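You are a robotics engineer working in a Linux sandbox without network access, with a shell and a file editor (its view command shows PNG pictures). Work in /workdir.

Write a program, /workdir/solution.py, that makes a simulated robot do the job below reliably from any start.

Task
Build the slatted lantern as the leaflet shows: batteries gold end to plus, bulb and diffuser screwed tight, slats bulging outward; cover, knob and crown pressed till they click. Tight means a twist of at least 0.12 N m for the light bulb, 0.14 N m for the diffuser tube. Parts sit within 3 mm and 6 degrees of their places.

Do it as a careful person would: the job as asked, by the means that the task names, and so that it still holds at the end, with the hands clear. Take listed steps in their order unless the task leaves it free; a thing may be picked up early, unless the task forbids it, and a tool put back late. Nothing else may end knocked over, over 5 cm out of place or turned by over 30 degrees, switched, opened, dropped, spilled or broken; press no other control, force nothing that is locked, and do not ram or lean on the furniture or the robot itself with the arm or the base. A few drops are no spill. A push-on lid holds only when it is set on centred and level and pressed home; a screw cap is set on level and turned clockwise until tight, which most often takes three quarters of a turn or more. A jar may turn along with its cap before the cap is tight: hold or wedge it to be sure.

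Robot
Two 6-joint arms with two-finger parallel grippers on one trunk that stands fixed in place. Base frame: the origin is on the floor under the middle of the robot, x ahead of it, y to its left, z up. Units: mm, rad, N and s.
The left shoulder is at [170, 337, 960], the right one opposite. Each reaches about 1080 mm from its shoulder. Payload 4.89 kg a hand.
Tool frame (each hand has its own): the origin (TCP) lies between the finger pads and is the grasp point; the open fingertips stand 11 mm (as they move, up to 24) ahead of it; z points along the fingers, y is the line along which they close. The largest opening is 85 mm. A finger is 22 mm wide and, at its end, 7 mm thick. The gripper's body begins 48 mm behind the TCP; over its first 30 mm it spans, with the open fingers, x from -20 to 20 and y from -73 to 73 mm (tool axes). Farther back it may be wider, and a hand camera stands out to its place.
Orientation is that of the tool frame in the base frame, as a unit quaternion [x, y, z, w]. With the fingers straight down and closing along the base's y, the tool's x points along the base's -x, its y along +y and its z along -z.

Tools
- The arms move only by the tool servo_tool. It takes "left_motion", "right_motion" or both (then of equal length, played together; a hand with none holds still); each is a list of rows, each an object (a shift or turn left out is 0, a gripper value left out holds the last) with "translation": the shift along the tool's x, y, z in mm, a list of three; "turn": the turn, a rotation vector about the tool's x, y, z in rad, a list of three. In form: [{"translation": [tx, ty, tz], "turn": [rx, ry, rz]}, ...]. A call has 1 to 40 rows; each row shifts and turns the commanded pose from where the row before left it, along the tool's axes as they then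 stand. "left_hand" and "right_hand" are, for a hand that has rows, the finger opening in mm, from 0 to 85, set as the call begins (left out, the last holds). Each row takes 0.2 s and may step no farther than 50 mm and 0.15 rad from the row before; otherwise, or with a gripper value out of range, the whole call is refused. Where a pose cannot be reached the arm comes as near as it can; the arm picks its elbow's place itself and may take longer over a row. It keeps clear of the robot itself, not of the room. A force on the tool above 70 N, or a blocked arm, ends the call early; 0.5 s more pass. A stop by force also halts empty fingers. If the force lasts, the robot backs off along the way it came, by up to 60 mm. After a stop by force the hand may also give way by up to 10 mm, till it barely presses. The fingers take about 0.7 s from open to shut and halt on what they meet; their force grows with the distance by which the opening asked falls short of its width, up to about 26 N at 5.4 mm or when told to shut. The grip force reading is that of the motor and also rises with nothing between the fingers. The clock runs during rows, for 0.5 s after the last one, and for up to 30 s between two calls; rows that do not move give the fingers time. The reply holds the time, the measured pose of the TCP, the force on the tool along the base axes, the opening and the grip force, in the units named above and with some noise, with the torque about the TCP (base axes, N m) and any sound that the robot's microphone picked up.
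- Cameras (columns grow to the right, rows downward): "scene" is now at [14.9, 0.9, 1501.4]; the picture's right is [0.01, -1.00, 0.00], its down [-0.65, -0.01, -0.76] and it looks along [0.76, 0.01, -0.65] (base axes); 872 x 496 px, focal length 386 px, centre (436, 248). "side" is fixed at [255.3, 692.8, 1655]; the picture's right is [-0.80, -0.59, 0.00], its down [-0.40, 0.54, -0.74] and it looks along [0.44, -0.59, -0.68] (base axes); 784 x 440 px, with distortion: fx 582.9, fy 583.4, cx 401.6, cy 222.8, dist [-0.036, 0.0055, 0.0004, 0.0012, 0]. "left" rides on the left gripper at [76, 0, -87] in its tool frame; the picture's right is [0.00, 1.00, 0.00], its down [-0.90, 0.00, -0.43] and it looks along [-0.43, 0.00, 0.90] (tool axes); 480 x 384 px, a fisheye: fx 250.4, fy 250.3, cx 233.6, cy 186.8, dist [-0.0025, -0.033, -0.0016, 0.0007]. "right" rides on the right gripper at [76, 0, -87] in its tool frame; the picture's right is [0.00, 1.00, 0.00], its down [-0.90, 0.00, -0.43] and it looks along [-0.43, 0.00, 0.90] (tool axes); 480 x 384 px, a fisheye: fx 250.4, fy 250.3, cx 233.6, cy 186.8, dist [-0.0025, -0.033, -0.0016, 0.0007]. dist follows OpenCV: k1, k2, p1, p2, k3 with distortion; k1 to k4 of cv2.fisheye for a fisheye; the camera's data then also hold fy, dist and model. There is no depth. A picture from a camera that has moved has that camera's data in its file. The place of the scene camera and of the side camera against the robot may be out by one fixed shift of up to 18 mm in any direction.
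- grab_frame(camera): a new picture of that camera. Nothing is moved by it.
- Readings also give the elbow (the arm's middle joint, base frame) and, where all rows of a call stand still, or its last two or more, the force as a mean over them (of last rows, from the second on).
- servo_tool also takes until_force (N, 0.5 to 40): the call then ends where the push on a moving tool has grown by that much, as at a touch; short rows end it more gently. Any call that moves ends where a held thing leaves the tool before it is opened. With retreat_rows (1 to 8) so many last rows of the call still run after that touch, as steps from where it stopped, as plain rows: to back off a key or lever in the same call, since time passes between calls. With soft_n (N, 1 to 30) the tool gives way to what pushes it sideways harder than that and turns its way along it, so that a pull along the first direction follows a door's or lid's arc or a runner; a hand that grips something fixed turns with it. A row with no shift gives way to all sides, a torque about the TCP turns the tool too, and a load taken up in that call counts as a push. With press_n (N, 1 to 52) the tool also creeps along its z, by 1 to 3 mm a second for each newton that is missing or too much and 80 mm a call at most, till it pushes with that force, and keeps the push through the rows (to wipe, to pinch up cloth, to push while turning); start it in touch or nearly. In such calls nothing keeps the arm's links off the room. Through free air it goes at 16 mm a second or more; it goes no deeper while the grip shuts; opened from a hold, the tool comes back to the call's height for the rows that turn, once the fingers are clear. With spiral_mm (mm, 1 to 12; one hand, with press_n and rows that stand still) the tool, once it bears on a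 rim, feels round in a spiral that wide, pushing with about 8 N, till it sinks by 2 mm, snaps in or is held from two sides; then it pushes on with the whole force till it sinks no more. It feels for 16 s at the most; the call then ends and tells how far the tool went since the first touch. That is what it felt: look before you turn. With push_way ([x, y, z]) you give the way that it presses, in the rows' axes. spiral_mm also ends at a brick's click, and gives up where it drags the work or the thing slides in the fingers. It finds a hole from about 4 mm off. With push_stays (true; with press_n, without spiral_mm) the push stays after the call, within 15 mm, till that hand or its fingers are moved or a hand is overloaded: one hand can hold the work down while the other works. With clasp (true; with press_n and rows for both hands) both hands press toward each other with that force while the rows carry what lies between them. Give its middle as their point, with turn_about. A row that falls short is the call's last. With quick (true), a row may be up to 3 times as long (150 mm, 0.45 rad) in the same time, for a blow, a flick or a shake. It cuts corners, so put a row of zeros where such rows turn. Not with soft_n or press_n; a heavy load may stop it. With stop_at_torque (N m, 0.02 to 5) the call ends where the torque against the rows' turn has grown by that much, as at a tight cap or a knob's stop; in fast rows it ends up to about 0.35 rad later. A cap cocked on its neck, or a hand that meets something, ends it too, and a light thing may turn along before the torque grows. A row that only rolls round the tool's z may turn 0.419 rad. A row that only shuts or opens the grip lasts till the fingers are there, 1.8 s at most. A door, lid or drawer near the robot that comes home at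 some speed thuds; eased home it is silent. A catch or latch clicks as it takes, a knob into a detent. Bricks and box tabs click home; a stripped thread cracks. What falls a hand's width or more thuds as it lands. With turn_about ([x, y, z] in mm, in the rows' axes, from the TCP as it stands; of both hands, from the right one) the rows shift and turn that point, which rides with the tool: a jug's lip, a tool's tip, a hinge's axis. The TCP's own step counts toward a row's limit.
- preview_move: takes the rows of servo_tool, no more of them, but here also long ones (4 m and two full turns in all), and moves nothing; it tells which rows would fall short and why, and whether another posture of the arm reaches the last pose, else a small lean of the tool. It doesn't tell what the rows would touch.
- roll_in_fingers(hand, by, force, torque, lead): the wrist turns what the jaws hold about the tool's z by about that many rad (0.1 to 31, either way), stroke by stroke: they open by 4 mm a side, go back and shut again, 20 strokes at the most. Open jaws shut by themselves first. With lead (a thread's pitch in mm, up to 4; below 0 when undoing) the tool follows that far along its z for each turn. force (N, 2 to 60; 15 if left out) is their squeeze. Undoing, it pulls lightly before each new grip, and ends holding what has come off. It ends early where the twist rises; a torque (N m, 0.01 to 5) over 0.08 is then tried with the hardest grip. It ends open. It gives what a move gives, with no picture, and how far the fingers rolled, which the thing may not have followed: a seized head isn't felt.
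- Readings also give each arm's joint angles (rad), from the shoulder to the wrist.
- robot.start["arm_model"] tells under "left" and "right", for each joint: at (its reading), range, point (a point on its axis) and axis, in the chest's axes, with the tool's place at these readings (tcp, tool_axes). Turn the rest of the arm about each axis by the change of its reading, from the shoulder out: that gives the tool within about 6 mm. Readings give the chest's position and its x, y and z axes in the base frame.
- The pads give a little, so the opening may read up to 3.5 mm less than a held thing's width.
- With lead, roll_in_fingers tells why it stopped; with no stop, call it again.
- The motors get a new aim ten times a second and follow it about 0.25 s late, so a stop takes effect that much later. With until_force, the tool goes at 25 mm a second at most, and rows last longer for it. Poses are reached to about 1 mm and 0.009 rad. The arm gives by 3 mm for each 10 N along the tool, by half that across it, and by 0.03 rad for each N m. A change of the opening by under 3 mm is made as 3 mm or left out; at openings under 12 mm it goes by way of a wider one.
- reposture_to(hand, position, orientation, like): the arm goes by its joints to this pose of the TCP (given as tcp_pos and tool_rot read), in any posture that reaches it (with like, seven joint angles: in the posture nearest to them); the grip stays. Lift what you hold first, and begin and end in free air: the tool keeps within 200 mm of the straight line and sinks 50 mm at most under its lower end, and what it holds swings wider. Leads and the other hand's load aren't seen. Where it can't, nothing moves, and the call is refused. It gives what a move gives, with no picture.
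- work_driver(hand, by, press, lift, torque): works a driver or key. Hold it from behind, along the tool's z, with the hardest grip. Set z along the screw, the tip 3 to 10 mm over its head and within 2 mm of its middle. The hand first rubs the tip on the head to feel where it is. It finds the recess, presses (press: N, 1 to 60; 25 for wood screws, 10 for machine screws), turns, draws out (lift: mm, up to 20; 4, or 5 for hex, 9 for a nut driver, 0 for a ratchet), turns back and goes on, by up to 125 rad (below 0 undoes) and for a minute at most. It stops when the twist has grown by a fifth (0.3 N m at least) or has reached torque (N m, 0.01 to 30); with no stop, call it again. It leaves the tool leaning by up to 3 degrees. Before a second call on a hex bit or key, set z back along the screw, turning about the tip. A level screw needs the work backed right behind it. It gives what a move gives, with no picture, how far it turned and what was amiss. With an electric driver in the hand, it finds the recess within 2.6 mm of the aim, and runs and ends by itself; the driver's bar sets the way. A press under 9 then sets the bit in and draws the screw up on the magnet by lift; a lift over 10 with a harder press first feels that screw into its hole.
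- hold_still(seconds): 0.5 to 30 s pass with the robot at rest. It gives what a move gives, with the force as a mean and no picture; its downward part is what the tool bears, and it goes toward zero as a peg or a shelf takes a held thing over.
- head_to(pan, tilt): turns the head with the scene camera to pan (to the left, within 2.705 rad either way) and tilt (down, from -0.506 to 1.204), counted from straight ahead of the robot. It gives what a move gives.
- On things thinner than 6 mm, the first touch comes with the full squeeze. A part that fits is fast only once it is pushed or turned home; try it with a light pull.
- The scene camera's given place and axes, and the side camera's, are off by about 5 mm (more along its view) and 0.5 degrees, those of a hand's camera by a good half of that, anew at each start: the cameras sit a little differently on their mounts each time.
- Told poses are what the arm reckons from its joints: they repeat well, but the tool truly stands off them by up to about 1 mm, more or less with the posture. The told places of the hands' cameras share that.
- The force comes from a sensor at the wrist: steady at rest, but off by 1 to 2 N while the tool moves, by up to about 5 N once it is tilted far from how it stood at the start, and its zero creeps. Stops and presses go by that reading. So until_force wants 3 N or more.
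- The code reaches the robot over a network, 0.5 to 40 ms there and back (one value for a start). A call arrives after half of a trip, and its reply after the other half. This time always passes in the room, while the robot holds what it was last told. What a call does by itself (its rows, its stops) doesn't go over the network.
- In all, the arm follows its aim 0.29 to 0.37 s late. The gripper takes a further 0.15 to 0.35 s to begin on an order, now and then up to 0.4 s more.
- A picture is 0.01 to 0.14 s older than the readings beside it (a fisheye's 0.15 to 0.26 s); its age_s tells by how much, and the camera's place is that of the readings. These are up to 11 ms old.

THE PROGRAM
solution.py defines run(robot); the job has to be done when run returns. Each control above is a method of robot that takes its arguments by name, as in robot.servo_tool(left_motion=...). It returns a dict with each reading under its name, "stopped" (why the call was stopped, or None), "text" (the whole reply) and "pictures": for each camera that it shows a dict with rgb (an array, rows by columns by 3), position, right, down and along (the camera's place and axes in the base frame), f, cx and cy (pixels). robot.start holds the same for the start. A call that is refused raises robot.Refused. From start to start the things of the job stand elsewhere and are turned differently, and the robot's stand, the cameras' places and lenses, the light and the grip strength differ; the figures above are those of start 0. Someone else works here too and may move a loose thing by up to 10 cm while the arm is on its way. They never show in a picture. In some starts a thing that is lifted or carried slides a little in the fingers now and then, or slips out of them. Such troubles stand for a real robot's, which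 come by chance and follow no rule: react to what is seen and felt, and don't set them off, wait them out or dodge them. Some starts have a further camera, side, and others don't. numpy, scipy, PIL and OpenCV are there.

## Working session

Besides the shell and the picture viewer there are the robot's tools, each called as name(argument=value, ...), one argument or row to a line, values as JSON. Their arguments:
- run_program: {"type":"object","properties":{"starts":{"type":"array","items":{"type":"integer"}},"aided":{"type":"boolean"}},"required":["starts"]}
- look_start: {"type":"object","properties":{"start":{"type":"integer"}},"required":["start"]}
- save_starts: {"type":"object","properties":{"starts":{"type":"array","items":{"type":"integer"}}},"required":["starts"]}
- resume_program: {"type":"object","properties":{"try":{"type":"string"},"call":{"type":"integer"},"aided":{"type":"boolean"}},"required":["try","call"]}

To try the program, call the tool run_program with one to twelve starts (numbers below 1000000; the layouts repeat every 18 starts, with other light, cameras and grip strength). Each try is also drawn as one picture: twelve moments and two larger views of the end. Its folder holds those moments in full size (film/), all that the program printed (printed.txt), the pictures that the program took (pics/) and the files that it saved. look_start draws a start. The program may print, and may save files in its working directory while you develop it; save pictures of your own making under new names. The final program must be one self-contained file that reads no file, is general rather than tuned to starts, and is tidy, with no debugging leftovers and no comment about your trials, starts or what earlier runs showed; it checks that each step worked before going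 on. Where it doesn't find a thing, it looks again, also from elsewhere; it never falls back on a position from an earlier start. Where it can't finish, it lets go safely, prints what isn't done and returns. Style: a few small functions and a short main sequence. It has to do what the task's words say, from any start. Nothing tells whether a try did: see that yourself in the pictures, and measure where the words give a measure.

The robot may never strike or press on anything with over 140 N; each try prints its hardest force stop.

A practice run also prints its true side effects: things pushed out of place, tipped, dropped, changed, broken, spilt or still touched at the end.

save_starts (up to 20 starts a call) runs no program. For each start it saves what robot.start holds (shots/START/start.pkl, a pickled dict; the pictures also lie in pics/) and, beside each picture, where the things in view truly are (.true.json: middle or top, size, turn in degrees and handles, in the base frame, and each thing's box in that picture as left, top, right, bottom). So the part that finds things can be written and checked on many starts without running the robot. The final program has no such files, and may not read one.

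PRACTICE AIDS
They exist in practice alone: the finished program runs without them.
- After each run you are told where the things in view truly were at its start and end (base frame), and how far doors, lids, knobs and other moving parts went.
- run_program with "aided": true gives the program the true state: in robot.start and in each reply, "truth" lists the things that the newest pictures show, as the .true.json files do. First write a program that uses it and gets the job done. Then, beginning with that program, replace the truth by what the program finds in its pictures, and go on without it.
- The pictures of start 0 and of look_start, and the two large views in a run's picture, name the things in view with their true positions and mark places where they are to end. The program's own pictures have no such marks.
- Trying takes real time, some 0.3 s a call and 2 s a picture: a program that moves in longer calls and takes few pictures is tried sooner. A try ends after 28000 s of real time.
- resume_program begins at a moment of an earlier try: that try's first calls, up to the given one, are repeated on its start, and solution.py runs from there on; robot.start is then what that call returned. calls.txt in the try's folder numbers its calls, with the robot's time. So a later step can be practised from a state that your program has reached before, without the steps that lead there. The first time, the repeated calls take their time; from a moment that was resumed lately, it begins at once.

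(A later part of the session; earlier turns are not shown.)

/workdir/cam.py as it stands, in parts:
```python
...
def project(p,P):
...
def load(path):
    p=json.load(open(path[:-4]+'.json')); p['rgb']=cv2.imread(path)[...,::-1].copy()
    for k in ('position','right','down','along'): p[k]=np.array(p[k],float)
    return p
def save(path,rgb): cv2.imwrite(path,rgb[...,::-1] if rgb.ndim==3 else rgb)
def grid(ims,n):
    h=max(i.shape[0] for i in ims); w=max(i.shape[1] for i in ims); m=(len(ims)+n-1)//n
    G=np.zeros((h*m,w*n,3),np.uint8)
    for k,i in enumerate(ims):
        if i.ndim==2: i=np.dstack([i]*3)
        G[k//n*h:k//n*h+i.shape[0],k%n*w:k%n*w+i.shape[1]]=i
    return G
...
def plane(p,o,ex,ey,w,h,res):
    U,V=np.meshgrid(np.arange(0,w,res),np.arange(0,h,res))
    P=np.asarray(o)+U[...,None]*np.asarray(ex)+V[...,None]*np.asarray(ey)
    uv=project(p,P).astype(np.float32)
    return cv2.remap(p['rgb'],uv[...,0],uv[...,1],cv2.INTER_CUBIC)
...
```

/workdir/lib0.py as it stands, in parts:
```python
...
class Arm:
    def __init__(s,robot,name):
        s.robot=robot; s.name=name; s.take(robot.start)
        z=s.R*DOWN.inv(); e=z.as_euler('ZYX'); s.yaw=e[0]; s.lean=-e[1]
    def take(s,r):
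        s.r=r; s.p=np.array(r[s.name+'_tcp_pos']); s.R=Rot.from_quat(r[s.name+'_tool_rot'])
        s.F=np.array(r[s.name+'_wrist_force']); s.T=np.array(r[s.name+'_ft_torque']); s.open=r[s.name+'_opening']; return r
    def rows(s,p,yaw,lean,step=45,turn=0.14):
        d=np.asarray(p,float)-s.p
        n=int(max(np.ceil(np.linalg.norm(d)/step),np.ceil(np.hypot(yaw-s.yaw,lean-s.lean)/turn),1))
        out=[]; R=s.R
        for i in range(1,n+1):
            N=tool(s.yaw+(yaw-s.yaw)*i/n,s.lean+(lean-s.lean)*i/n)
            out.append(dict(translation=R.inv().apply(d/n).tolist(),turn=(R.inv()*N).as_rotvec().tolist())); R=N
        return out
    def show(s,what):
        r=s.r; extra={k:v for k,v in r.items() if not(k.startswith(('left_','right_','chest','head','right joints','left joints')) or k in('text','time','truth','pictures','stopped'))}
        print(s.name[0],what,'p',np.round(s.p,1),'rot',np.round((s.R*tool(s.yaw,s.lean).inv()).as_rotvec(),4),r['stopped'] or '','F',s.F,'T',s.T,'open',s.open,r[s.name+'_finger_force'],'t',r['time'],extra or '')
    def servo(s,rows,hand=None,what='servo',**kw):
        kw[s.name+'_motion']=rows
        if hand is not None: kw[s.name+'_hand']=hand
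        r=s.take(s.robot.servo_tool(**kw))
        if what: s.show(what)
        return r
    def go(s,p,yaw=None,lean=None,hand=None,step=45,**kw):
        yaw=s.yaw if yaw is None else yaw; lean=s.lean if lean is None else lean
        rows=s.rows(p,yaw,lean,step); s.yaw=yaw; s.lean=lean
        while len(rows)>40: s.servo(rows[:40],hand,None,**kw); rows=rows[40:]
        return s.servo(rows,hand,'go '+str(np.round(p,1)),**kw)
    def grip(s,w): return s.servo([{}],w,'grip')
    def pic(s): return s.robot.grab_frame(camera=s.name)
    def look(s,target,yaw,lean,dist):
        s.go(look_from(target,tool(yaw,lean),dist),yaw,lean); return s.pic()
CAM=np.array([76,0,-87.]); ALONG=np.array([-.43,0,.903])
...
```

run_program(
  starts=[1],
)

```text
start 1: the program ran to its end; ended at 79 s after 65 calls; force stops 0; side effects: none; picture: runs/003_start1/film.png
truly, at the start (base frame, mm): lantern base middle [730.0, -42.0, 773.0], turned -94.0 degrees; pale slat middle [779.0, 277.0, 816.0], turned 180.0 degrees; dark slat middle [779.0, 147.0, 816.0], turned -180.0 degrees; pale slat middle [779.0, 235.0, 816.0], turned -180.0 degrees; dark slat middle [779.0, 103.0, 816.0], turned -180.0 degrees; pale slat middle [779.0, 191.0, 816.0], turned -180.0 degrees; dark slat middle [679.0, 277.0, 816.0], turned 180.0 degrees; pale slat middle [679.0, 189.0, 816.0], turned 180.0 degrees; dark slat middle [679.0, 235.0, 816.0], turned -180.0 degrees; pale slat middle [679.0, 103.0, 816.0], turned -180.0 degrees; dark slat middle [679.0, 145.0, 816.0], turned 180.0 degrees; reflector ring middle [693.0, -230.0, 750.0], turned -90.0 degrees; lantern battery middle [679.0, -414.0, 751.0], turned -90.0 degrees; lantern battery middle [629.0, -414.0, 751.0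], turned -90.0 degrees; battery cover middle [674.0, -304.0, 754.0], turned 38.0 degrees; dimmer knob middle [630.0, -230.0, 752.0], turned -90.0 degrees
truly, at the end (base frame, mm): lantern base middle [672.0, -41.0, 773.0], turned -95.0 degrees; pale slat middle [779.0, 277.0, 816.0], turned 180.0 degrees; dark slat middle [779.0, 147.0, 816.0], turned -180.0 degrees; pale slat middle [779.0, 235.0, 816.0], turned -180.0 degrees; dark slat middle [779.0, 103.0, 816.0], turned -180.0 degrees; pale slat middle [779.0, 191.0, 816.0], turned -180.0 degrees; dark slat middle [679.0, 277.0, 816.0], turned 180.0 degrees; pale slat middle [679.0, 189.0, 816.0], turned 180.0 degrees; dark slat middle [679.0, 235.0, 816.0], turned -180.0 degrees; pale slat middle [679.0, 103.0, 816.0], turned -180.0 degrees; dark slat middle [679.0, 145.0, 816.0], turned 180.0 degrees; reflector ring middle [693.0, -230.0, 750.0], turned -90.0 degrees; lantern battery middle [679.0, -414.0, 751.0], turned -90.0 degrees; lantern battery middle [629.0, -414.0, 751.0], turned -90.0 degrees; battery cover middle [674.0, -304.0, 754.0], turned 38.0 degrees; dimmer knob middle [630.0, -230.0, 752.0], turned -90.0 degrees
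] p [ 778.6 -331.   902.8] rot [-0.0006  0.0043 -0.006 ]  F [-0.3 -0.6 -0.7] T [ 0.06 -0.04 -0.02] open 85.3 0.0 t 41.5 
r go [ 757.1 -230.   920.7] p [ 756.7 -229.9  920.7] rot [-0.004 -0.004  0.   ]  F [ 0.3  0.4 -0.4] T [-0.02  0.01  0.  ] open 85.3 0.1 t 42.7 
r go [ 779.9 -308.   894.9] p [ 780.2 -307.7  895.1] rot [ 0.0061 -0.0031  0.0015]  F [1.7 1.1 0.3] T [-0.17  0.23  0.1 ] open 85.3 0.1 t 45.8 
r go [ 700 -200 1000] p [ 699.6 -200.   999.5] rot [-0.006  0.004  0.   ]  F [ 0.1 -0.1 -0.7] T [ 0.03  0.01 -0.02] open 85.3 0.0 t 48.9 
r go [760 -44 850] p [760.7 -43.1 850.9] rot [0. 0. 0.]  F [0.5 0.4 0.2] T [-0.03  0.07  0.  ] open 60.5 0.0 t 50.6 
r go [760 -44 812] p [760.6 -43.9 812.7] rot [ 0.002 -0.002  0.   ]  F [ 0.   0.3 -0.2] T [-0.03  0.    0.  ] open 60.5 0.0 t 51.5 
r grip p [760.5 -43.4 813. ] rot [ 0.004 -0.004  0.   ]  F [0.3 3.4 2.1] T [-0.22  0.13 -0.03] open 26.0 32.5 t 53.2 
r go [760 -44 822] p [759.7 -44.9 819.3] rot [0.    0.002 0.   ]  F [-0.4 -0.5 -8.5] T [ 0.02 -0.1  -0.01] open 26.0 33.1 t 54.9 
r servo p [759.9 -45.1 821.1] rot [0.    0.002 0.   ]  F [ 0.1  0.5 -8. ] T [-0.13 -0.04 -0.04] open 26.0 32.5 t 56.1 
r go [760 -44 812] p [760.2 -44.  813.5] rot [0.    0.004 0.002]  F [-1.3 -3.1 -1.3] T [0.   0.06 0.08] open 26.0 32.5 t 57.6 
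r go [700 -44 812] p [701.7 -43.4 813.3] rot [ 0.002 -0.01   0.002]  F [ 5.4 -1.3  1.1] T [ 0.02 -0.13  0.03] open 25.6 32.5 t 59.9 
r grip p [701.4 -43.3 813.3] rot [ 0.002 -0.004  0.002]  F [ 0.   0.4 -0.7] T [-0.01  0.01 -0.02] open 60.5 0.0 t 62.2 
r go [700 -44 950] p [698.4 -43.9 946.9] rot [ 0.002 -0.006  0.002]  F [ 0.2  0.  -0.9] T [ 0.02  0.03 -0.01] open 60.5 0.1 t 63.7 
r go [ 500 -400 1000] p [ 498.5 -399.2 1001.8] rot [ 0.004  0.002 -0.008]  F [ 0.5  1.  -0.5] T [-0.13  0.11 -0.02] open 60.5 0.1 t 66.4 
l go [ 600  250 1000] p [600.2 250.5 998.4] rot [0.004 0.002 0.   ]  F [-0.2  0.6  0.1] T [-0.07 -0.01  0.01] open 85.3 0.1 t 68.5 
l go [759.4 190.  939.2] p [759.7 190.7 939.1] rot [-0.0004 -0.0007 -0.002 ]  F [-0.3  0.   0.5] T [ 0.   -0.06 -0.01] open 85.3 0.0 t 70.3 
l go [678.9 356.5 870.3] p [679.  355.9 870.7] rot [ 0.0012 -0.0019  0.0017]  F [-1.8  0.6  0.8] T [ 0.11 -0.19  0.25] open 85.3 0.1 t 74.0 
l go [778.9 356.5 870.3] p [778.6 356.5 870.4] rot [ 0.0005  0.0013 -0.0014]  F [-2.3  0.5  0.8] T [ 0.11 -0.24  0.3 ] open 85.3 0.0 t 75.3 
l go [ 700  400 1000] p [ 699.6  400.1 1000.6] rot [0.002 0.    0.002]  F [ 0.  -0.2 -0.3] T [0.04 0.   0.  ] open 85.3 0.1 t 78.6
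```

```bash
cd /workdir; ls runs; cut -c1-250 runs/*_start1/printed.txt | tail -22; ls runs/*_start1/pics | grep png | tr '\n' ' '
```

```text
002_start0
003_start1
r go [ 600 -380  950] p [ 600.2 -379.8  950.5] rot [-0.004 -0.004  0.004]  F [ 0.1  0.4 -0.4] T [-0.05  0.03 -0.02] open 85.3 0.1 t 36.8 
r go [ 685.7 -414.   794.2] p [ 684.8 -413.4  792.7] rot [ 0.007   0.0036 -0.0056]  F [-0.1 -0.9  0. ] T [ 0.11 -0.02 -0.05] open 85.3 0.1 t 38.5 
r go [ 690.2 -260.   824.2] p [ 690.4 -259.8  823.3] rot [-0.005   0.0032  0.0052]  F [ 0.4 -1.2 -0.4] T [ 0.17  0.06 -0.09] open 85.3 0.0 t 40.0 
r go [ 779.1 -330.   902.5] p [ 778.6 -331.   902.8] rot [-0.0006  0.0043 -0.006 ]  F [-0.3 -0.6 -0.7] T [ 0.06 -0.04 -0.02] open 85.3 0.0 t 41.5 
r go [ 757.1 -230.   920.7] p [ 756.7 -229.9  920.7] rot [-0.004 -0.004  0.   ]  F [ 0.3  0.4 -0.4] T [-0.02  0.01  0.  ] open 85.3 0.1 t 42.7 
r go [ 779.9 -308.   894.9] p [ 780.2 -307.7  895.1] rot [ 0.0061 -0.0031  0.0015]  F [1.7 1.1 0.3] T [-0.17  0.23  0.1 ] open 85.3 0.1 t 45.8 
r go [ 700 -200 1000] p [ 699.6 -200.   999.5] rot [-0.006  0.004  0.   ]  F [ 0.1 -0.1 -0.7] T [ 0.03  0.01 -0.02] open 85.3 0.0 t 48.9 
r go [760 -44 850] p [760.7 -43.1 850.9] rot [0. 0. 0.]  F [0.5 0.4 0.2] T [-0.03  0.07  0.  ] open 60.5 0.0 t 50.6 
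r go [760 -44 812] p [760.6 -43.9 812.7] rot [ 0.002 -0.002  0.   ]  F [ 0.   0.3 -0.2] T [-0.03  0.    0.  ] open 60.5 0.0 t 51.5 
r grip p [760.5 -43.4 813. ] rot [ 0.004 -0.004  0.   ]  F [0.3 3.4 2.1] T [-0.22  0.13 -0.03] open 26.0 32.5 t 53.2 
r go [760 -44 822] p [759.7 -44.9 819.3] rot [0.    0.002 0.   ]  F [-0.4 -0.5 -8.5] T [ 0.02 -0.1  -0.01] open 26.0 33.1 t 54.9 
r servo p [759.9 -45.1 821.1] rot [0.    0.002 0.   ]  F [ 0.1  0.5 -8. ] T [-0.13 -0.04 -0.04] open 26.0 32.5 t 56.1 
r go [760 -44 812] p [760.2 -44.  813.5] rot [0.    0.004 0.002]  F [-1.3 -3.1 -1.3] T [0.   0.06 0.08] open 26.0 32.5 t 57.6 
r go [700 -44 812] p [701.7 -43.4 813.3] rot [ 0.002 -0.01   0.002]  F [ 5.4 -1.3  1.1] T [ 0.02 -0.13  0.03] open 25.6 32.5 t 59.9 
r grip p [701.4 -43.3 813.3] rot [ 0.002 -0.004  0.002]  F [ 0.   0.4 -0.7] T [-0.01  0.01 -0.02] open 60.5 0.0 t 62.2 
r go [700 -44 950] p [698.4 -43.9 946.9] rot [ 0.002 -0.006  0.002]  F [ 0.2  0.  -0.9] T [ 0.02  0.03 -0.01] open 60.5 0.1 t 63.7 
r go [ 500 -400 1000] p [ 498.5 -399.2 1001.8] rot [ 0.004  0.002 -0.008]  F [ 0.5  1.  -0.5] T [-0.13  0.11 -0.02] open 60.5 0.1 t 66.4 
l go [ 600  250 1000] p [600.2 250.5 998.4] rot [0.004 0.002 0.   ]  F [-0.2  0.6  0.1] T [-0.07 -0.01  0.01] open 85.3 0.1 t 68.5 
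l go [759.4 190.  939.2] p [759.7 190.7 939.1] rot [-0.0004 -0.0007 -0.002 ]  F [-0.3  0.   0.5] T [ 0.   -0.06 -0.01] open 85.3 0.0 t 70.3 
l go [678.9 356.5 870.3] p [679.  355.9 870.7] rot [ 0.0012 -0.0019  0.0017]  F [-1.8  0.6  0.8] T [ 0.11 -0.19  0.25] open 85.3 0.1 t 74.0 
l go [778.9 356.5 870.3] p [778.6 356.5 870.4] rot [ 0.0005  0.0013 -0.0014]  F [-2.3  0.5  0.8] T [ 0.11 -0.24  0.3 ] open 85.3 0.0 t 75.3 
l go [ 700  400 1000] p [ 699.6  400.1 1000.6] rot [0.002 0.    0.002]  F [ 0.  -0.2 -0.3] T [0.04 0.   0.  ] open 85.3 0.1 t 78.6 
000_left.png 000_right.png 000_scene.png 000_side.png 005_right.png 007_right.png 009_right.png 012_right.png 014_right.png 016_right.png 019_right.png 021_right.png 023_right.png 026_right.png 028_right.png 030_right.png 034_right.png 036_right.png 040_right.png 042_right.png 044_right.png 046_right.png 049_right.png 052_right.png 056_right.png 062_right.png 066_right.png 071_left.png 073_left.png 075_left.png 
```

```bash
cd /workdir
python3 -c "
from cam import *
d='runs/003_start1/pics/'
ims=[]
for n,c in (('023_right',(120,70,360,300)),('026_right',(130,90,370,320)),('030_right',(110,90,350,320)),('034_right',(110,90,350,320)),('036_right',(110,90,350,320)),('040_right',(110,90,350,320)),('049_right',(110,90,350,320)),('073_left',(110,50,350,280)),('071_left',(110,90,350,320))):
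    p=load(d+n+'.png'); im=p['rgb'][c[1]:c[3],c[0]:c[2]][::-1,::-1]
    ims.append(cv2.resize(im,None,fx=2.6,fy=2.6,interpolation=cv2.INTER_CUBIC))
save('v/a.png',grid(ims,3))
"
```

```text
(no output)
```

View /workdir/v/a.png

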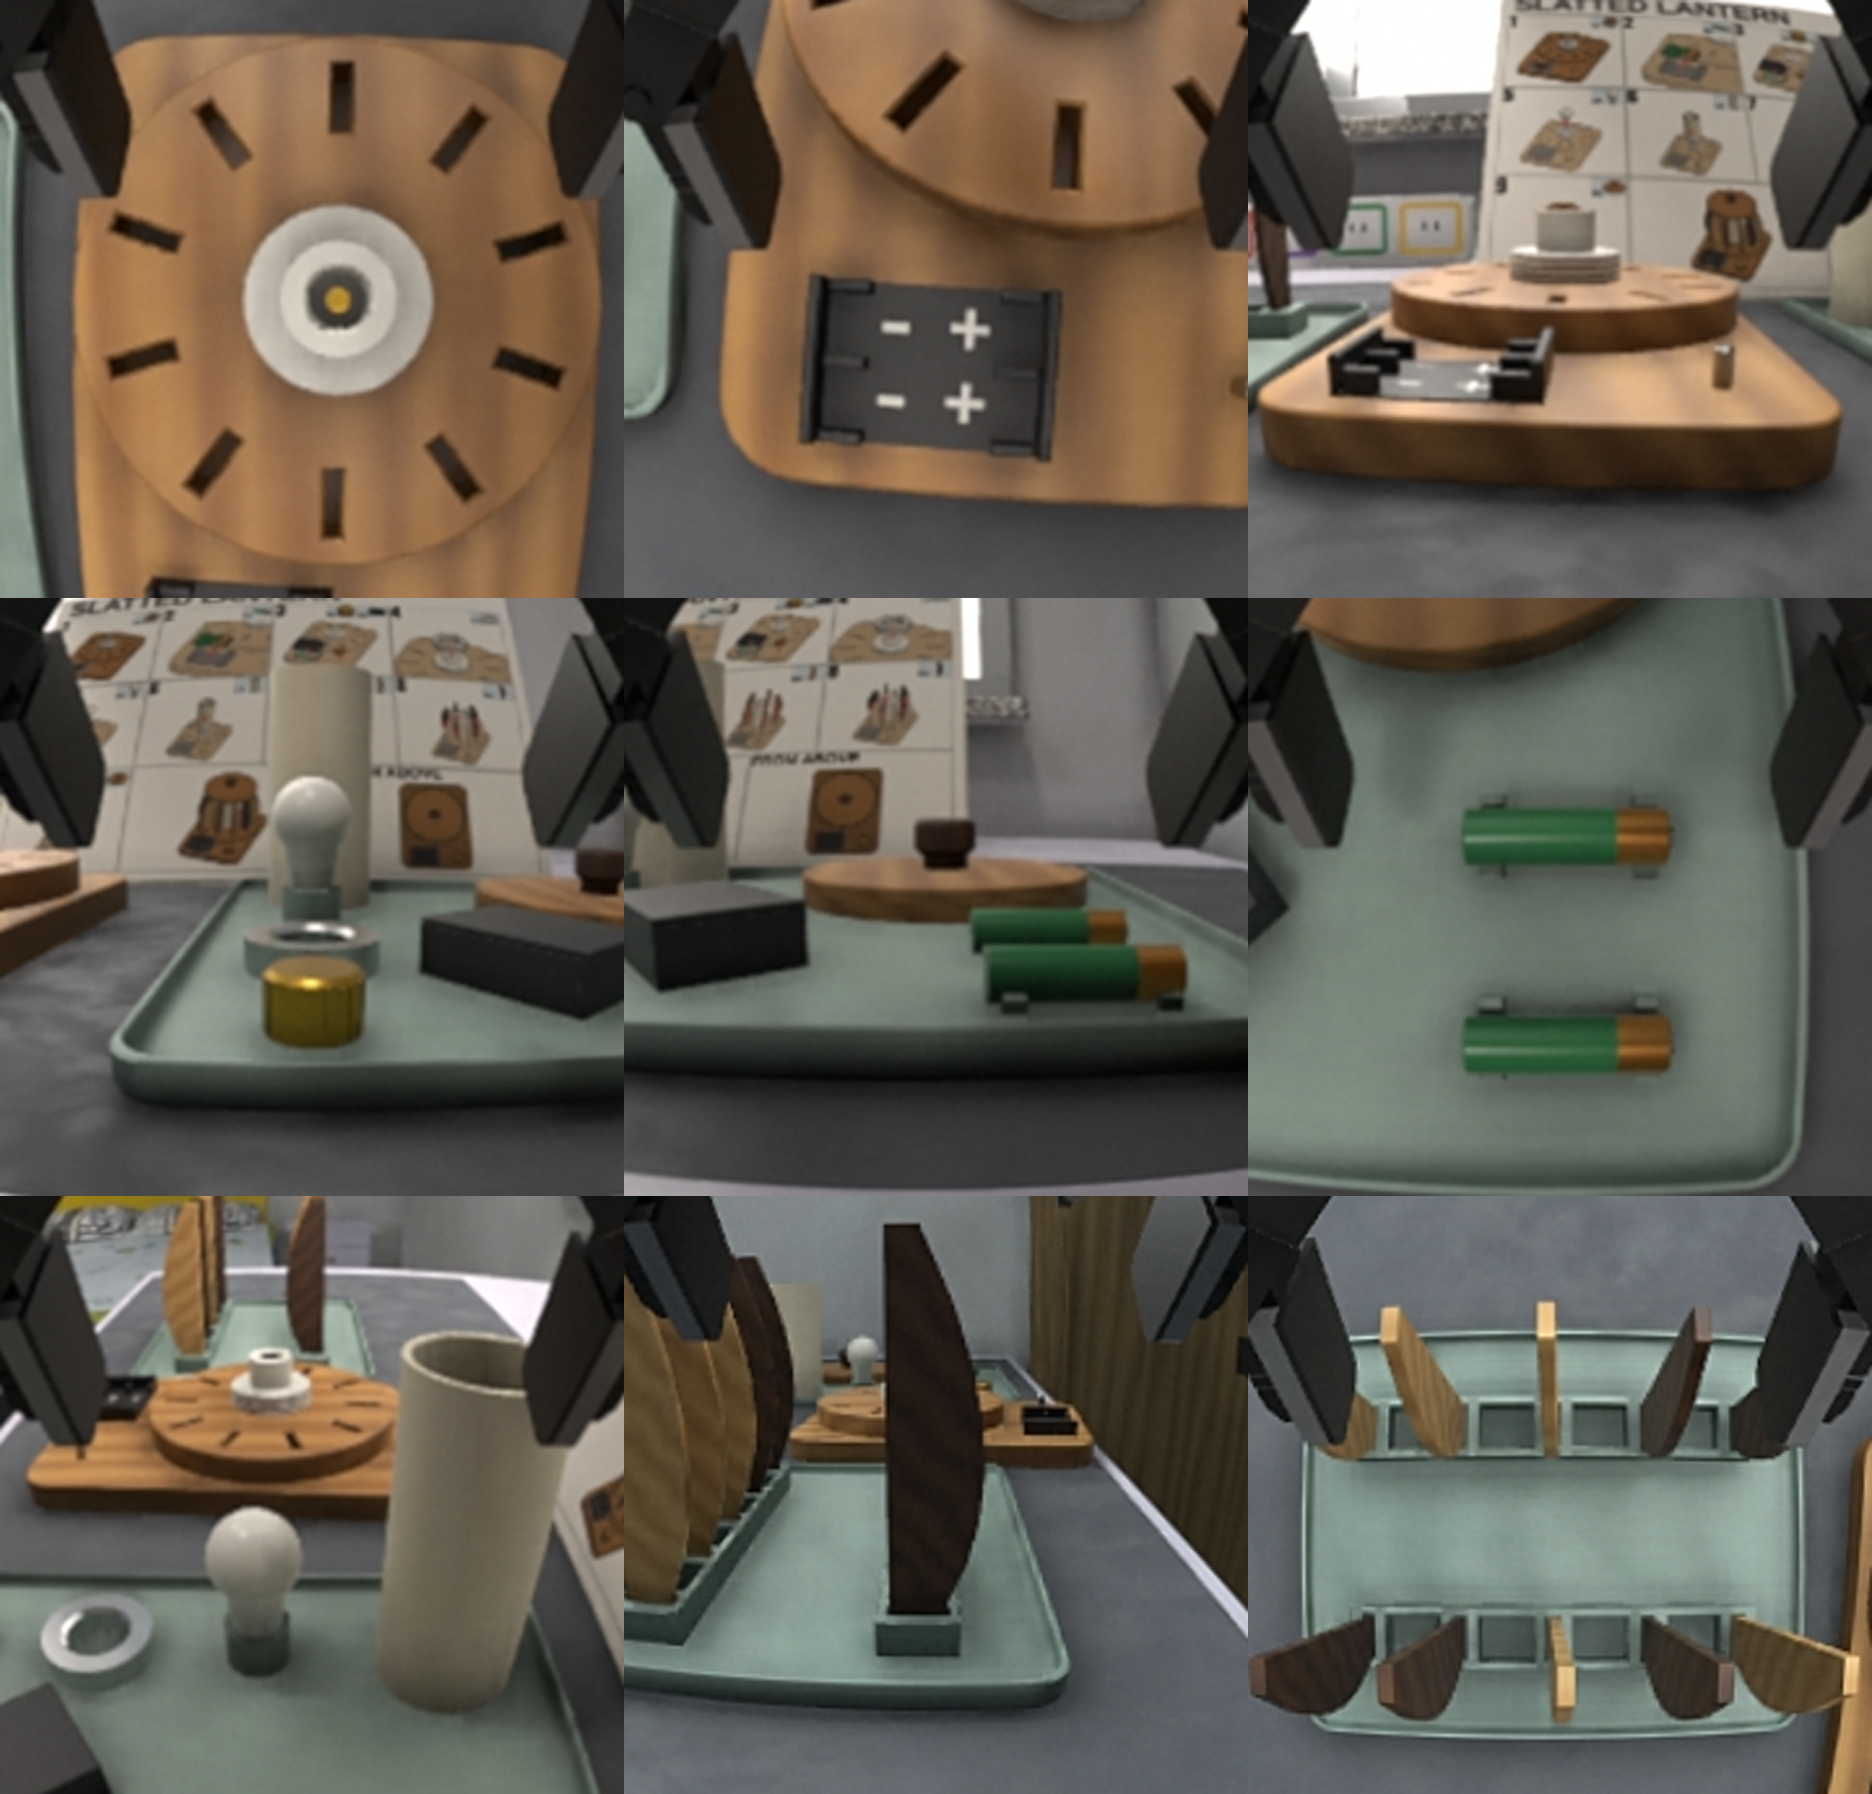

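```bash
cd /workdir; cat > fit0.py <<'E'
from cam import *
from scipy.spatial.transform import Rotation as Rot
from scipy.optimize import least_squares
from scipy.ndimage import map_coordinates
def corrected(p,m):
    q=dict(p); R=np.stack([p['right'],p['down'],p['along']],1); R=Rot.from_matrix(R).as_matrix()
    q['position']=p['position']+R@m[:3]; R=R@Rot.from_rotvec(m[3:6]).as_matrix()
    q['right'],q['down'],q['along']=R.T; return q
def circle(c,r,z,n=40,sign=1):
    a=np.linspace(0,2*np.pi,n,endpoint=False); N=np.stack([np.cos(a),np.sin(a),0*a],1)
    return np.c_[np.array([c[0],c[1],z])+r*N,N,np.full(n,sign)]
def line(a,b,z,n,sign=1,m=0.15):
    a=np.array(a,float);b=np.array(b,float); t=np.linspace(m,1-m,n)[:,None] if n>1 else np.array([[.5]]); d=(b-a)/np.linalg.norm(b-a)
    return np.c_[a+t*(b-a),np.full(n,z),np.tile([d[1],-d[0],0],(n,1)),np.full(n,sign)]
def rect(x0,x1,y0,y1,z,nx,ny,sign=1,m=.15):
    return np.vstack([line((x0,y0),(x1,y0),z,nx,sign,m),line((x1,y0),(x1,y1),z,ny,sign,m),line((x1,y1),(x0,y1),z,nx,sign,m),line((x0,y1),(x0,y0),z,ny,sign,m)])
def placed(E,x,y,a):
    R=Rot.from_euler('z',a).as_matrix(); return np.c_[E[:,:3]@R.T+[x,y,0],E[:,3:6]@R.T,E[:,6]]
def measure(p,E,w):
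    g=p.setdefault('g',p['rgb'].astype(np.float32)@np.array([.3,.59,.11],np.float32))
    T=np.cross([0,0,1],E[:,3:6]); u=project(p,E[:,:3]); t=project(p,E[:,:3]+T*.5)-u; t/=np.linalg.norm(t,axis=1,keepdims=True)
    n=np.c_[t[:,1],-t[:,0]]; n*=np.sign(((project(p,E[:,:3]+E[:,3:6]*.5)-u)*n).sum(1))[:,None]
    s=np.arange(-w-1,w+1.01,.25); prof=0
    for k in (-.7,0,.7):
        q=u[:,None]+s[None,:,None]*n[:,None]+k*t[:,None]; prof=prof+map_coordinates(g,[q[...,1],q[...,0]],order=1,mode='nearest')/3
    d=(prof[:,4:]-prof[:,:-4]); d=np.where(E[:,6:7]==0,abs(d),d*E[:,6:7]); ss=s[2:-2]
    i=d[:,2:-2].argmax(1)+2; r=np.arange(len(E)); a,b,c=d[r,i-2],d[r,i],d[r,i+2]
    off=ss[i]+np.clip(0.25*(a-c)/(a-2*b+c-1e-6),-.5,.5)
    ok=(b>6)&(i>2)&(i<d.shape[1]-3)&(u[:,0]>5)&(u[:,0]<475)&(u[:,1]>5)&(u[:,1]<379)
    return u+off[:,None]*n,n,ok
def fit(pics,model,D,free,ws=(6,4,2,1.5),show=True):
    D=dict(D)
    def mk(x): d=dict(D); d.update(zip(free,x)); return d,np.array([d['m%d'%i] for i in range(6)])
    x=np.array([D[k] for k in free],float)
    for w in ws:
        d,m=mk(x); E=model(d); obs=[measure(corrected(p,m),E,w) for p in pics]
        def res(x):
            d,m=mk(x); E=model(d)
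            return np.concatenate([((project(corrected(p,m),E[:,:3])-u)*n).sum(1)[ok] for p,(u,n,ok) in zip(pics,obs)])
        s=least_squares(res,x,loss='cauchy',f_scale=w/6,x_scale=[.005 if k in('m3','m4','m5','a') else 1 for k in free]); x=s.x
    r=res(x)
    if show: print('n',len(r),'mad',np.median(abs(r)).round(3),{k:round(float(v),4 if k in('m3','m4','m5','a') else 2) for k,v in zip(free,x)})
    return mk(x)
def draw(p,E,s=3,crop=(90,40,390,340)):
    im=cv2.resize(p['rgb'],None,fx=s,fy=s,interpolation=cv2.INTER_CUBIC)
    for u in project(p,E[:,:3]): cv2.circle(im,tuple(np.round((u+.5)*s-.5).astype(int)),1,(0,255,0),-1)
    return im[crop[1]*s:crop[3]*s,crop[0]*s:crop[2]*s]
def base(d):
    E=[placed(rect(d['r0'],d['r1'],-d['w']/2,d['w']/2,d['zd'],6,1,1,.2),0,0,k*np.pi/5) for k in range(10)]
    E+=[circle((0,0),d['rh'],d['zn'],16,1)]
    for sx in (-1,1):
        E+=[rect(d['hx']+sx*d['hp']-1,d['hx']+sx*d['hp']+1,d['my']-3.5,d['my']+3.5,d['zm'],1,3,-1,.25)]
    return placed(np.vstack(E),d['x'],d['y'],d['a'])
if __name__=='__main__':
    pics=[load(f'runs/003_start1/pics/{n:03d}_right.png') for n in (5,7,9,12,14,16,19,21,23,26,28)]
    D=dict(x=760,y=-44,a=-.07,r0=48,r1=68,w=6.4,zd=774,rh=7,zn=806,hx=-110,hp=9,my=39,zm=760,**{'m%d'%i:0 for i in range(6)})
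    M=['m%d'%i for i in range(6)]
    D,m=fit(pics,base,D,['x','y','a','zd'],(8,6))
    D,m=fit(pics,base,D,['x','y','a','zd','r0','r1','w']+M,(6,4))
    D,m=fit(pics,base,D,list(D),(4,3,2,1.5,1.5))
    pickle.dump(D,open('D1.pkl','wb'))
    ims=[]
    R=Rot.from_euler('z',D['a']).as_matrix()
    p=corrected(pics[8],m); ims.append(plane(p,np.array([D['x'],D['y'],D['zd']])+R@[100,100,0],R@[0,-1,0],R@[-1,0,0],200,200,.25))
    p=corrected(pics[9],m); ims.append(plane(p,np.array([D['x'],D['y'],760])+R@[-60,100,0],R@[0,-1,0],R@[-1,0,0],200,100,.25))
    save('v/a.png',grid(ims,2))
E
python3 fit0.py
```

```text
n 1571 mad 1.279 {'x': 756.7, 'y': -45.38, 'a': -0.0671, 'zd': 776.74}
n 1743 mad 0.609 {'x': 758.41, 'y': -43.11, 'a': -0.0729, 'zd': 777.62, 'r0': 46.12, 'r1': 66.83, 'w': 5.78, 'm0': 2.92, 'm1': 3.07, 'm2': -0.96, 'm3': 0.0081, 'm4': 0.0009, 'm5': 0.0033}
n 1496 mad 0.393 {'x': 758.24, 'y': -43.12, 'a': -0.0712, 'r0': 45.87, 'r1': 66.39, 'w': 5.68, 'zd': 777.55, 'rh': 6.93, 'zn': 807.42, 'hx': -107.73, 'hp': 8.72, 'my': 36.34, 'zm': 763.49, 'm0': 2.99, 'm1': 2.31, 'm2': 0.55, 'm3': 0.0043, 'm4': 0.0002, 'm5': -0.0006}
```

```bash
cd /workdir; cat > t1.py <<'E'
from fit0 import *
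pics=[load(f'runs/003_start1/pics/{n:03d}_right.png') for n in (5,7,9,12,14,16,19,21,23,26,28)]
D=pickle.load(open('D1.pkl','rb')); m=np.array([D['m%d'%i] for i in range(6)])
R=Rot.from_euler('z',D['a']).as_matrix(); ims=[]
for p in pics:
    q=corrected(p,m)
    # per view residual shift
    E=base(D); u,n,ok=measure(q,E,2); r=((u-project(q,E[:,:3]))*n).sum(1)
    s=least_squares(lambda t:(r-n@t)[ok],[0,0],loss='cauchy',f_scale=.3); print(ok.sum(),s.x.round(2),np.median(abs(s.fun)).round(2),p['age_s'])
    im=plane(q,np.array([D['x'],D['y'],D['zd']])+R@[90,90,0],R@[0,-1,0],R@[-1,0,0],180,230,.4)
    e=base(dict(D,x=0,y=0,a=0))[:140]
    for P in e: cv2.circle(im,(int(round((90-P[1])/.4)),int(round((90-P[0])/.4))),0,(0,255,0),-1)
    ims.append(im)
save('v/a.png',grid(ims[:8],4))
E
python3 t1.py
```

```text
141 [1.63 0.88] 0.23 0.245
168 [ 0.06 -0.7 ] 0.3 0.242
161 [ 0.18 -0.1 ] 0.26 0.247
141 [-1.03 -0.29] 0.47 0.24
166 [-0.2  -0.05] 0.51 0.234
164 [-0.15  0.55] 0.28 0.252
172 [0.05 0.12] 0.23 0.24
171 [0.39 0.76] 0.28 0.226
166 [-0.59 -0.62] 0.47 0.252
18 [ 2.1  -2.36] 0.3 0.249
150 [ 0.02 -0.02] 0.19 0.234
```

View /workdir/v/a.png

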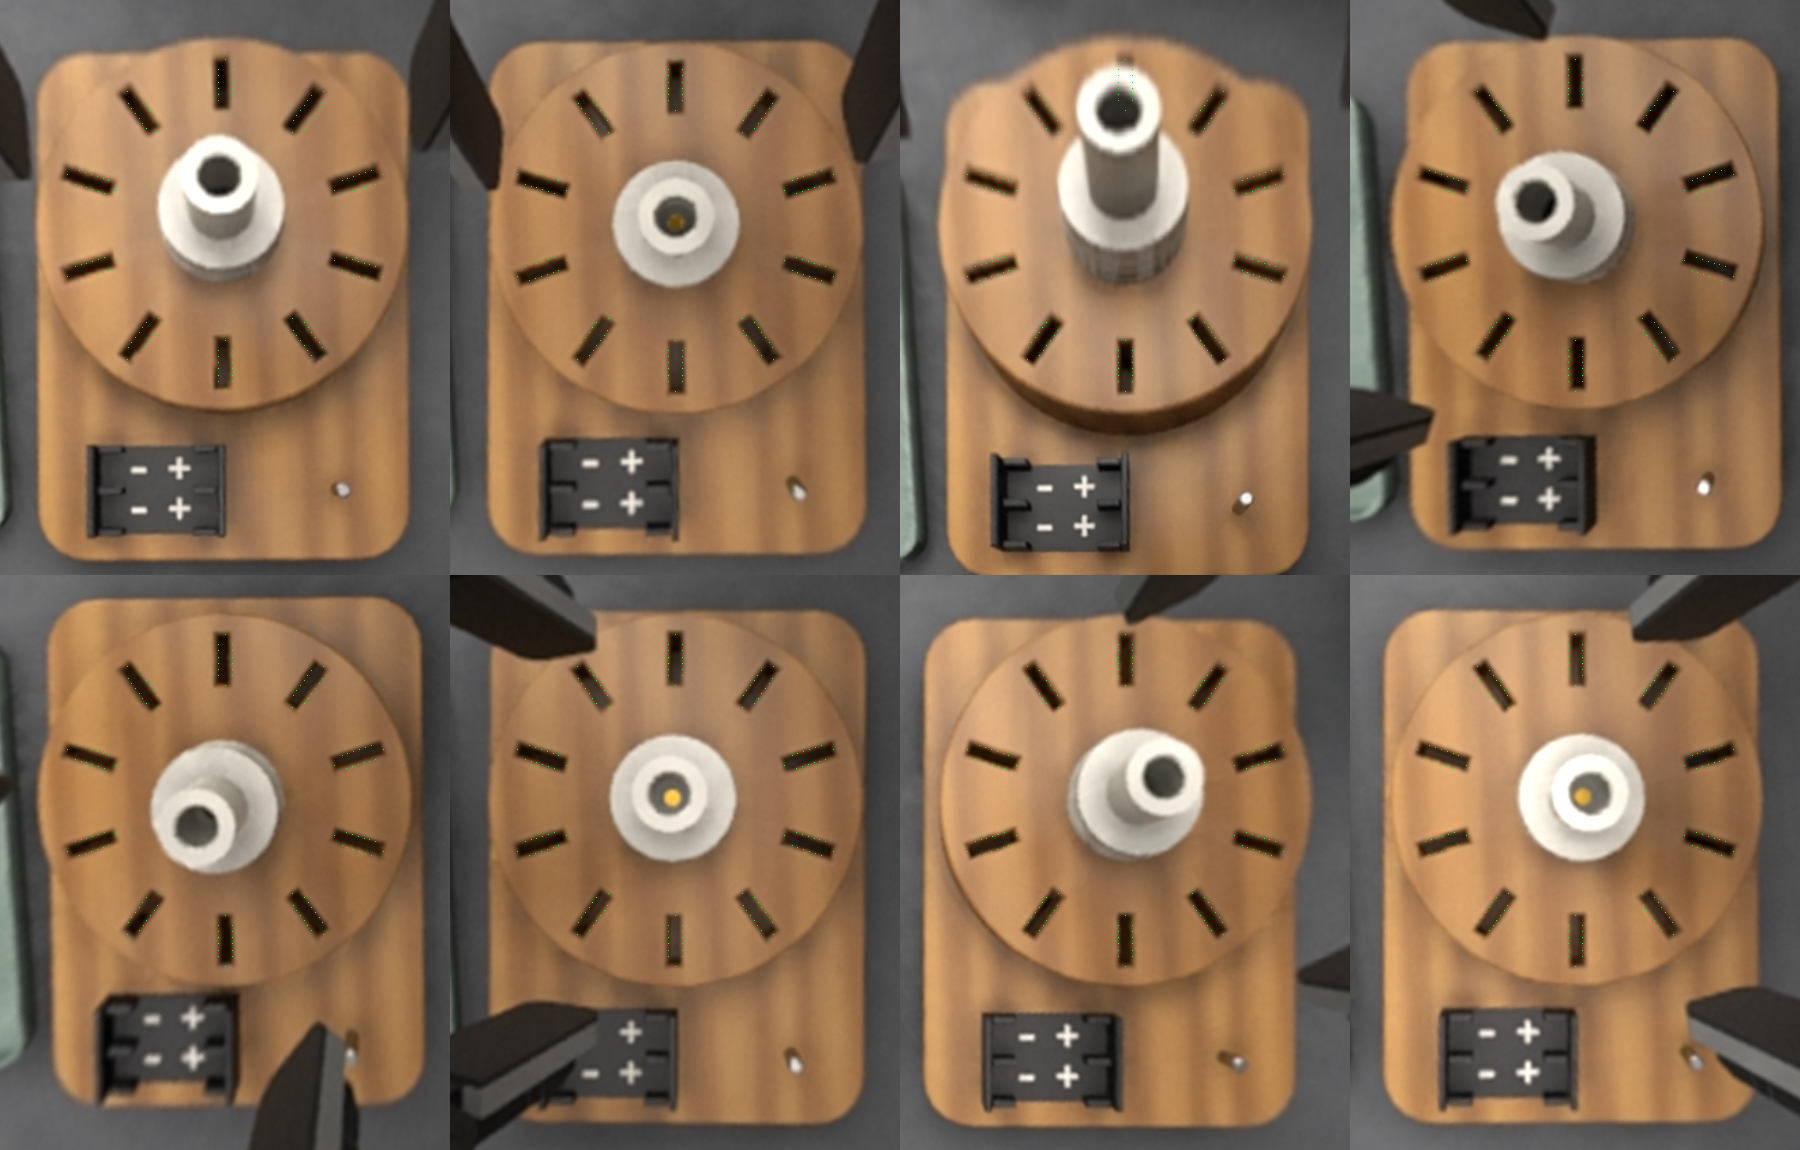

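```bash
cd /workdir; python3 - <<'E'
s=open('lib0.py').read()
s=s.replace("s.yaw=e[0]; s.lean=-e[1]","s.yaw=e[0]; s.lean=-e[1]; s.c=s.p.copy(); s.C=s.R")
s=s.replace("d=np.asarray(p,float)-s.p","d=np.asarray(p,float)-s.c").replace("out=[]; R=s.R","out=[]; R=s.C")
s=s.replace("""        if what: s.show(what)
""","""        for row in rows:
            s.c=s.c+s.C.apply(row.get('translation',[0,0,0])); s.C=s.C*Rot.from_rotvec(row.get('turn',[0,0,0]))
        if r['stopped'] or any(k in kw for k in('press_n','soft_n','until_force','stop_at_torque')): s.c=s.p.copy(); s.C=s.R
        if what: s.show(what)
""")
s=s.replace("def go(s,p,yaw=None,lean=None,hand=None,step=45,**kw):","def go(s,p,yaw=None,lean=None,hand=None,step=45,wait=0,**kw):").replace("rows=s.rows(p,yaw,lean,step); s.yaw","rows=s.rows(p,yaw,lean,step)+[{}]*wait; s.yaw")
s=s.replace("dist),yaw,lean); return","dist),yaw,lean,wait=4); return")
s=s.replace("'p',np.round(s.p,1),","'p',np.round(s.p,1),'e',np.round(s.p-s.c,1),")
open('lib0.py','w').write(s)
E
cat lib0.py > solution.py; cat >> solution.py <<'E'
def run(robot):
    L=Arm(robot,'left'); R=Arm(robot,'right')
    L.go([500,450,1100])
    R.go([700,-100,1000])
    for k in range(6): R.servo([{}])
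    R.take(robot.hold_still(seconds=3)); R.show('hold')
    for d in ([.5,0,0],[.5,0,0],[0,.5,0],[0,.5,0],[0,0,-.5],[0,0,-.5]): R.go(R.c+d)
    B=np.array([745,-43,775])
    for yaw,lean in ((0,0),(0,-.4),(0,0.4),(1.2,0),(2.4,0),(1.5,-.4),(-1.2,0),(-1.5,-.3)):
        R.look(B,yaw,lean,200)
    R.look([760,-44,790],0,-.43,160)
    R.look([655,-20,765],0,-.43,150)
    R.look([655,-20,765],0,0.3,150)
    R.look([660,-40,770],0,0.9,190)
    R.go([560,-200,900])
    R.look([660,-230,760],0,0.9,190)
    R.look([650,-380,755],0,0.9,170)
    R.go([600,-380,950],0,0)
    R.look([655,-414,755],0,-.43,150)
    R.look([660,-260,755],0,-.43,180)
    R.look([780,-330,770],0,-.2,240)
    R.look([780,-230,800],0,0,230)
    R.look([780,-230,800],1.57,0.5,230)
    R.go([700,-200,1000],0,0)
    for w in (85,60,40,20,8,0):
        R.grip(w); R.servo([{}]*2); R.pic()
    R.go([500,-400,1000])
    L.go([600,250,1000])
    for yaw,lean in ((0,0),(0,-.4),(0,0.4),(-1.2,0),(-2.4,0),(-1.5,-.4),(1.2,0)):
        L.look(B,yaw,lean,230)
    L.go([700,100,1000],0,0)
    L.look([729,190,880],0,-.43,170)
    L.look([679,277,820],-1.57,0.9,200)
    L.look([779,277,820],-1.57,0.9,200)
    L.go([700,400,1000],0,0)
E
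```

```text
(no output)
```

run_program(
  starts=[1],
)

```text
start 1: the program ran to its end; ended at 132 s after 98 calls; force stops 0; side effects: none; picture: runs/004_start1/film.png
truly, at the start (base frame, mm): lantern base middle [730.0, -42.0, 773.0], turned -94.0 degrees; pale slat middle [779.0, 277.0, 816.0], turned 180.0 degrees; dark slat middle [779.0, 147.0, 816.0], turned -180.0 degrees; pale slat middle [779.0, 235.0, 816.0], turned -180.0 degrees; dark slat middle [779.0, 103.0, 816.0], turned -180.0 degrees; pale slat middle [779.0, 191.0, 816.0], turned -180.0 degrees; dark slat middle [679.0, 277.0, 816.0], turned 180.0 degrees; pale slat middle [679.0, 189.0, 816.0], turned 180.0 degrees; dark slat middle [679.0, 235.0, 816.0], turned -180.0 degrees; pale slat middle [679.0, 103.0, 816.0], turned -180.0 degrees; dark slat middle [679.0, 145.0, 816.0], turned 180.0 degrees; reflector ring middle [693.0, -230.0, 750.0], turned -90.0 degrees; lantern battery middle [679.0, -414.0, 751.0], turned -90.0 degrees; lantern battery middle [629.0, -414.0, 751.0], turned -90.0 degrees; battery cover middle [674.0, -304.0, 754.0], turned 38.0 degrees; dimmer knob middle [630.0, -230.0, 752.0], turned -90.0 degrees
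truly, at the end (base frame, mm): lantern base middle [730.0, -42.0, 773.0], turned -94.0 degrees; pale slat middle [779.0, 277.0, 816.0], turned 180.0 degrees; dark slat middle [779.0, 147.0, 816.0], turned -180.0 degrees; pale slat middle [779.0, 235.0, 816.0], turned -180.0 degrees; dark slat middle [779.0, 103.0, 816.0], turned -180.0 degrees; pale slat middle [779.0, 191.0, 816.0], turned -180.0 degrees; dark slat middle [679.0, 277.0, 816.0], turned 180.0 degrees; pale slat middle [679.0, 189.0, 816.0], turned 180.0 degrees; dark slat middle [679.0, 235.0, 816.0], turned -180.0 degrees; pale slat middle [679.0, 103.0, 816.0], turned -180.0 degrees; dark slat middle [679.0, 145.0, 816.0], turned 180.0 degrees; reflector ring middle [693.0, -230.0, 750.0], turned -90.0 degrees; lantern battery middle [679.0, -414.0, 751.0], turned -90.0 degrees; lantern battery middle [629.0, -414.0, 751.0], turned -90.0 degrees; battery cover middle [674.0, -304.0, 754.0], turned 38.0 degrees; dimmer knob middle [630.0, -230.0, 752.0], turned -90.0 degrees
688.7 -195.6 1000.5] e [-11.3   4.4   0.5] rot [-0.002 -0.004 -0.052]  F [ 0.2  0.  -0.3] T [-0.01  0.02 -0.03] open 0.0 26.9 t 90.9 
r go [ 500 -400 1000] p [ 477.7 -385.1  998.8] e [-22.3  14.9  -1.2] rot [ 0.004 -0.008 -0.052]  F [0.4 0.5 0.2] T [-0.05  0.06 -0.01] open 0.0 26.6 t 93.0 
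l go [ 600  250 1000] p [599.8 250.3 999.3] e [-0.2  0.3 -0.7] rot [0.002 0.002 0.   ]  F [-0.1  0.3 -0.2] T [-0.03 -0.01  0.01] open 85.3 0.0 t 95.0 
l go [722.1 -43.  895.7] p [722.4 -42.1 894.9] e [ 0.3  0.9 -0.8] rot [0. 0. 0.]  F [-0.5 -0.3 -0.1] T [ 0.05 -0.06  0.02] open 85.3 0.0 t 98.1 
l go [770.9 -43.  895.1] p [759.7 -42.6 895.5] e [-11.2   0.4   0.4] rot [ 0.0024 -0.1009  0.0016]  F [ 0.  -0.6  0. ] T [ 0.09  0.   -0.03] open 85.3 0.0 t 99.6 {'left hand out of reach, approached as far as the arm can': 'row 3 (row 3: the arm is stretched; short by 12.0 mm and 0.105 rad)'}
l go [676.9 -43.  877.2] p [668.1 -42.  868.3] e [-8.8  1.  -8.9] rot [ 0.0024 -0.1011 -0.0016]  F [ 0.2 -0.4 -0.8] T [ 0.07 -0.05  0.07] open 85.3 0.0 t 102.4 
l go [736.7 -21.7 895.7] p [725.  -20.7 892.4] e [-11.7   1.   -3.3] rot [-0.0001 -0.0994  0.0068]  F [-0.4 -0.6 -0.9] T [ 0.09 -0.07  0.03] open 85.3 0.0 t 105.9 
l go [761.9 -27.5 895.7] p [750.  -26.5 894.7] e [-11.9   1.   -1. ] rot [-1.400e-03 -1.014e-01  1.000e-04]  F [-0.4 -0.5 -0.1] T [ 0.08 -0.06  0.04] open 85.3 0.2 t 109.2 
l go [746.8 -68.8 895.1] p [735.5 -67.6 892.6] e [-11.3   1.2  -2.5] rot [ 0.0018 -0.1023 -0.0005]  F [ 0.7 -0.6 -0.3] T [0.08 0.09 0.04] open 85.3 0.1 t 112.3 
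l go [736.7 -64.3 895.7] p [725.  -62.9 892.5] e [-11.7   1.4  -3.2] rot [-0.0016 -0.1005  0.0004]  F [-0.3 -0.1 -0.6] T [ 0.03 -0.05  0.02] open 85.3 0.1 t 117.8 
l go [ 700  100 1000] p [679.1 101.  993.1] e [-20.9   1.   -6.9] rot [-0.002 -0.1    0.002]  F [ 0.  -0.1 -0.2] T [0.04 0.   0.02] open 85.3 0.1 t 120.3 
l go [759.4 190.  939.2] p [743.4 190.5 937.9] e [-16.    0.5  -1.3] rot [ 0.0059 -0.1004 -0.0013]  F [-0.2 -0.6  0.7] T [ 0.09 -0.05 -0.04] open 85.3 0.1 t 122.6 
l go [678.9 356.5 870.3] p [670.2 356.9 861.4] e [-8.7  0.4 -8.9] rot [ 0.0006 -0.1012 -0.0022]  F [-2.3  0.3  1.1] T [ 0.16 -0.22  0.31] open 85.3 0.0 t 127.1 
l go [778.9 356.5 870.3] p [769.4 356.9 871. ] e [-9.5  0.4  0.7] rot [ 0.0006 -0.1012 -0.0022]  F [-2.7  0.8  0.7] T [ 0.07 -0.26  0.35] open 85.3 0.0 t 129.2 
l go [ 700  400 1000] p [677.7 400.6 992.8] e [-22.3   0.6  -7.2] rot [-0.002 -0.102  0.002]  F [ 0.3 -0.4 -0.5] T [0.05 0.02 0.01] open 85.3 0.0 t 132.5
```

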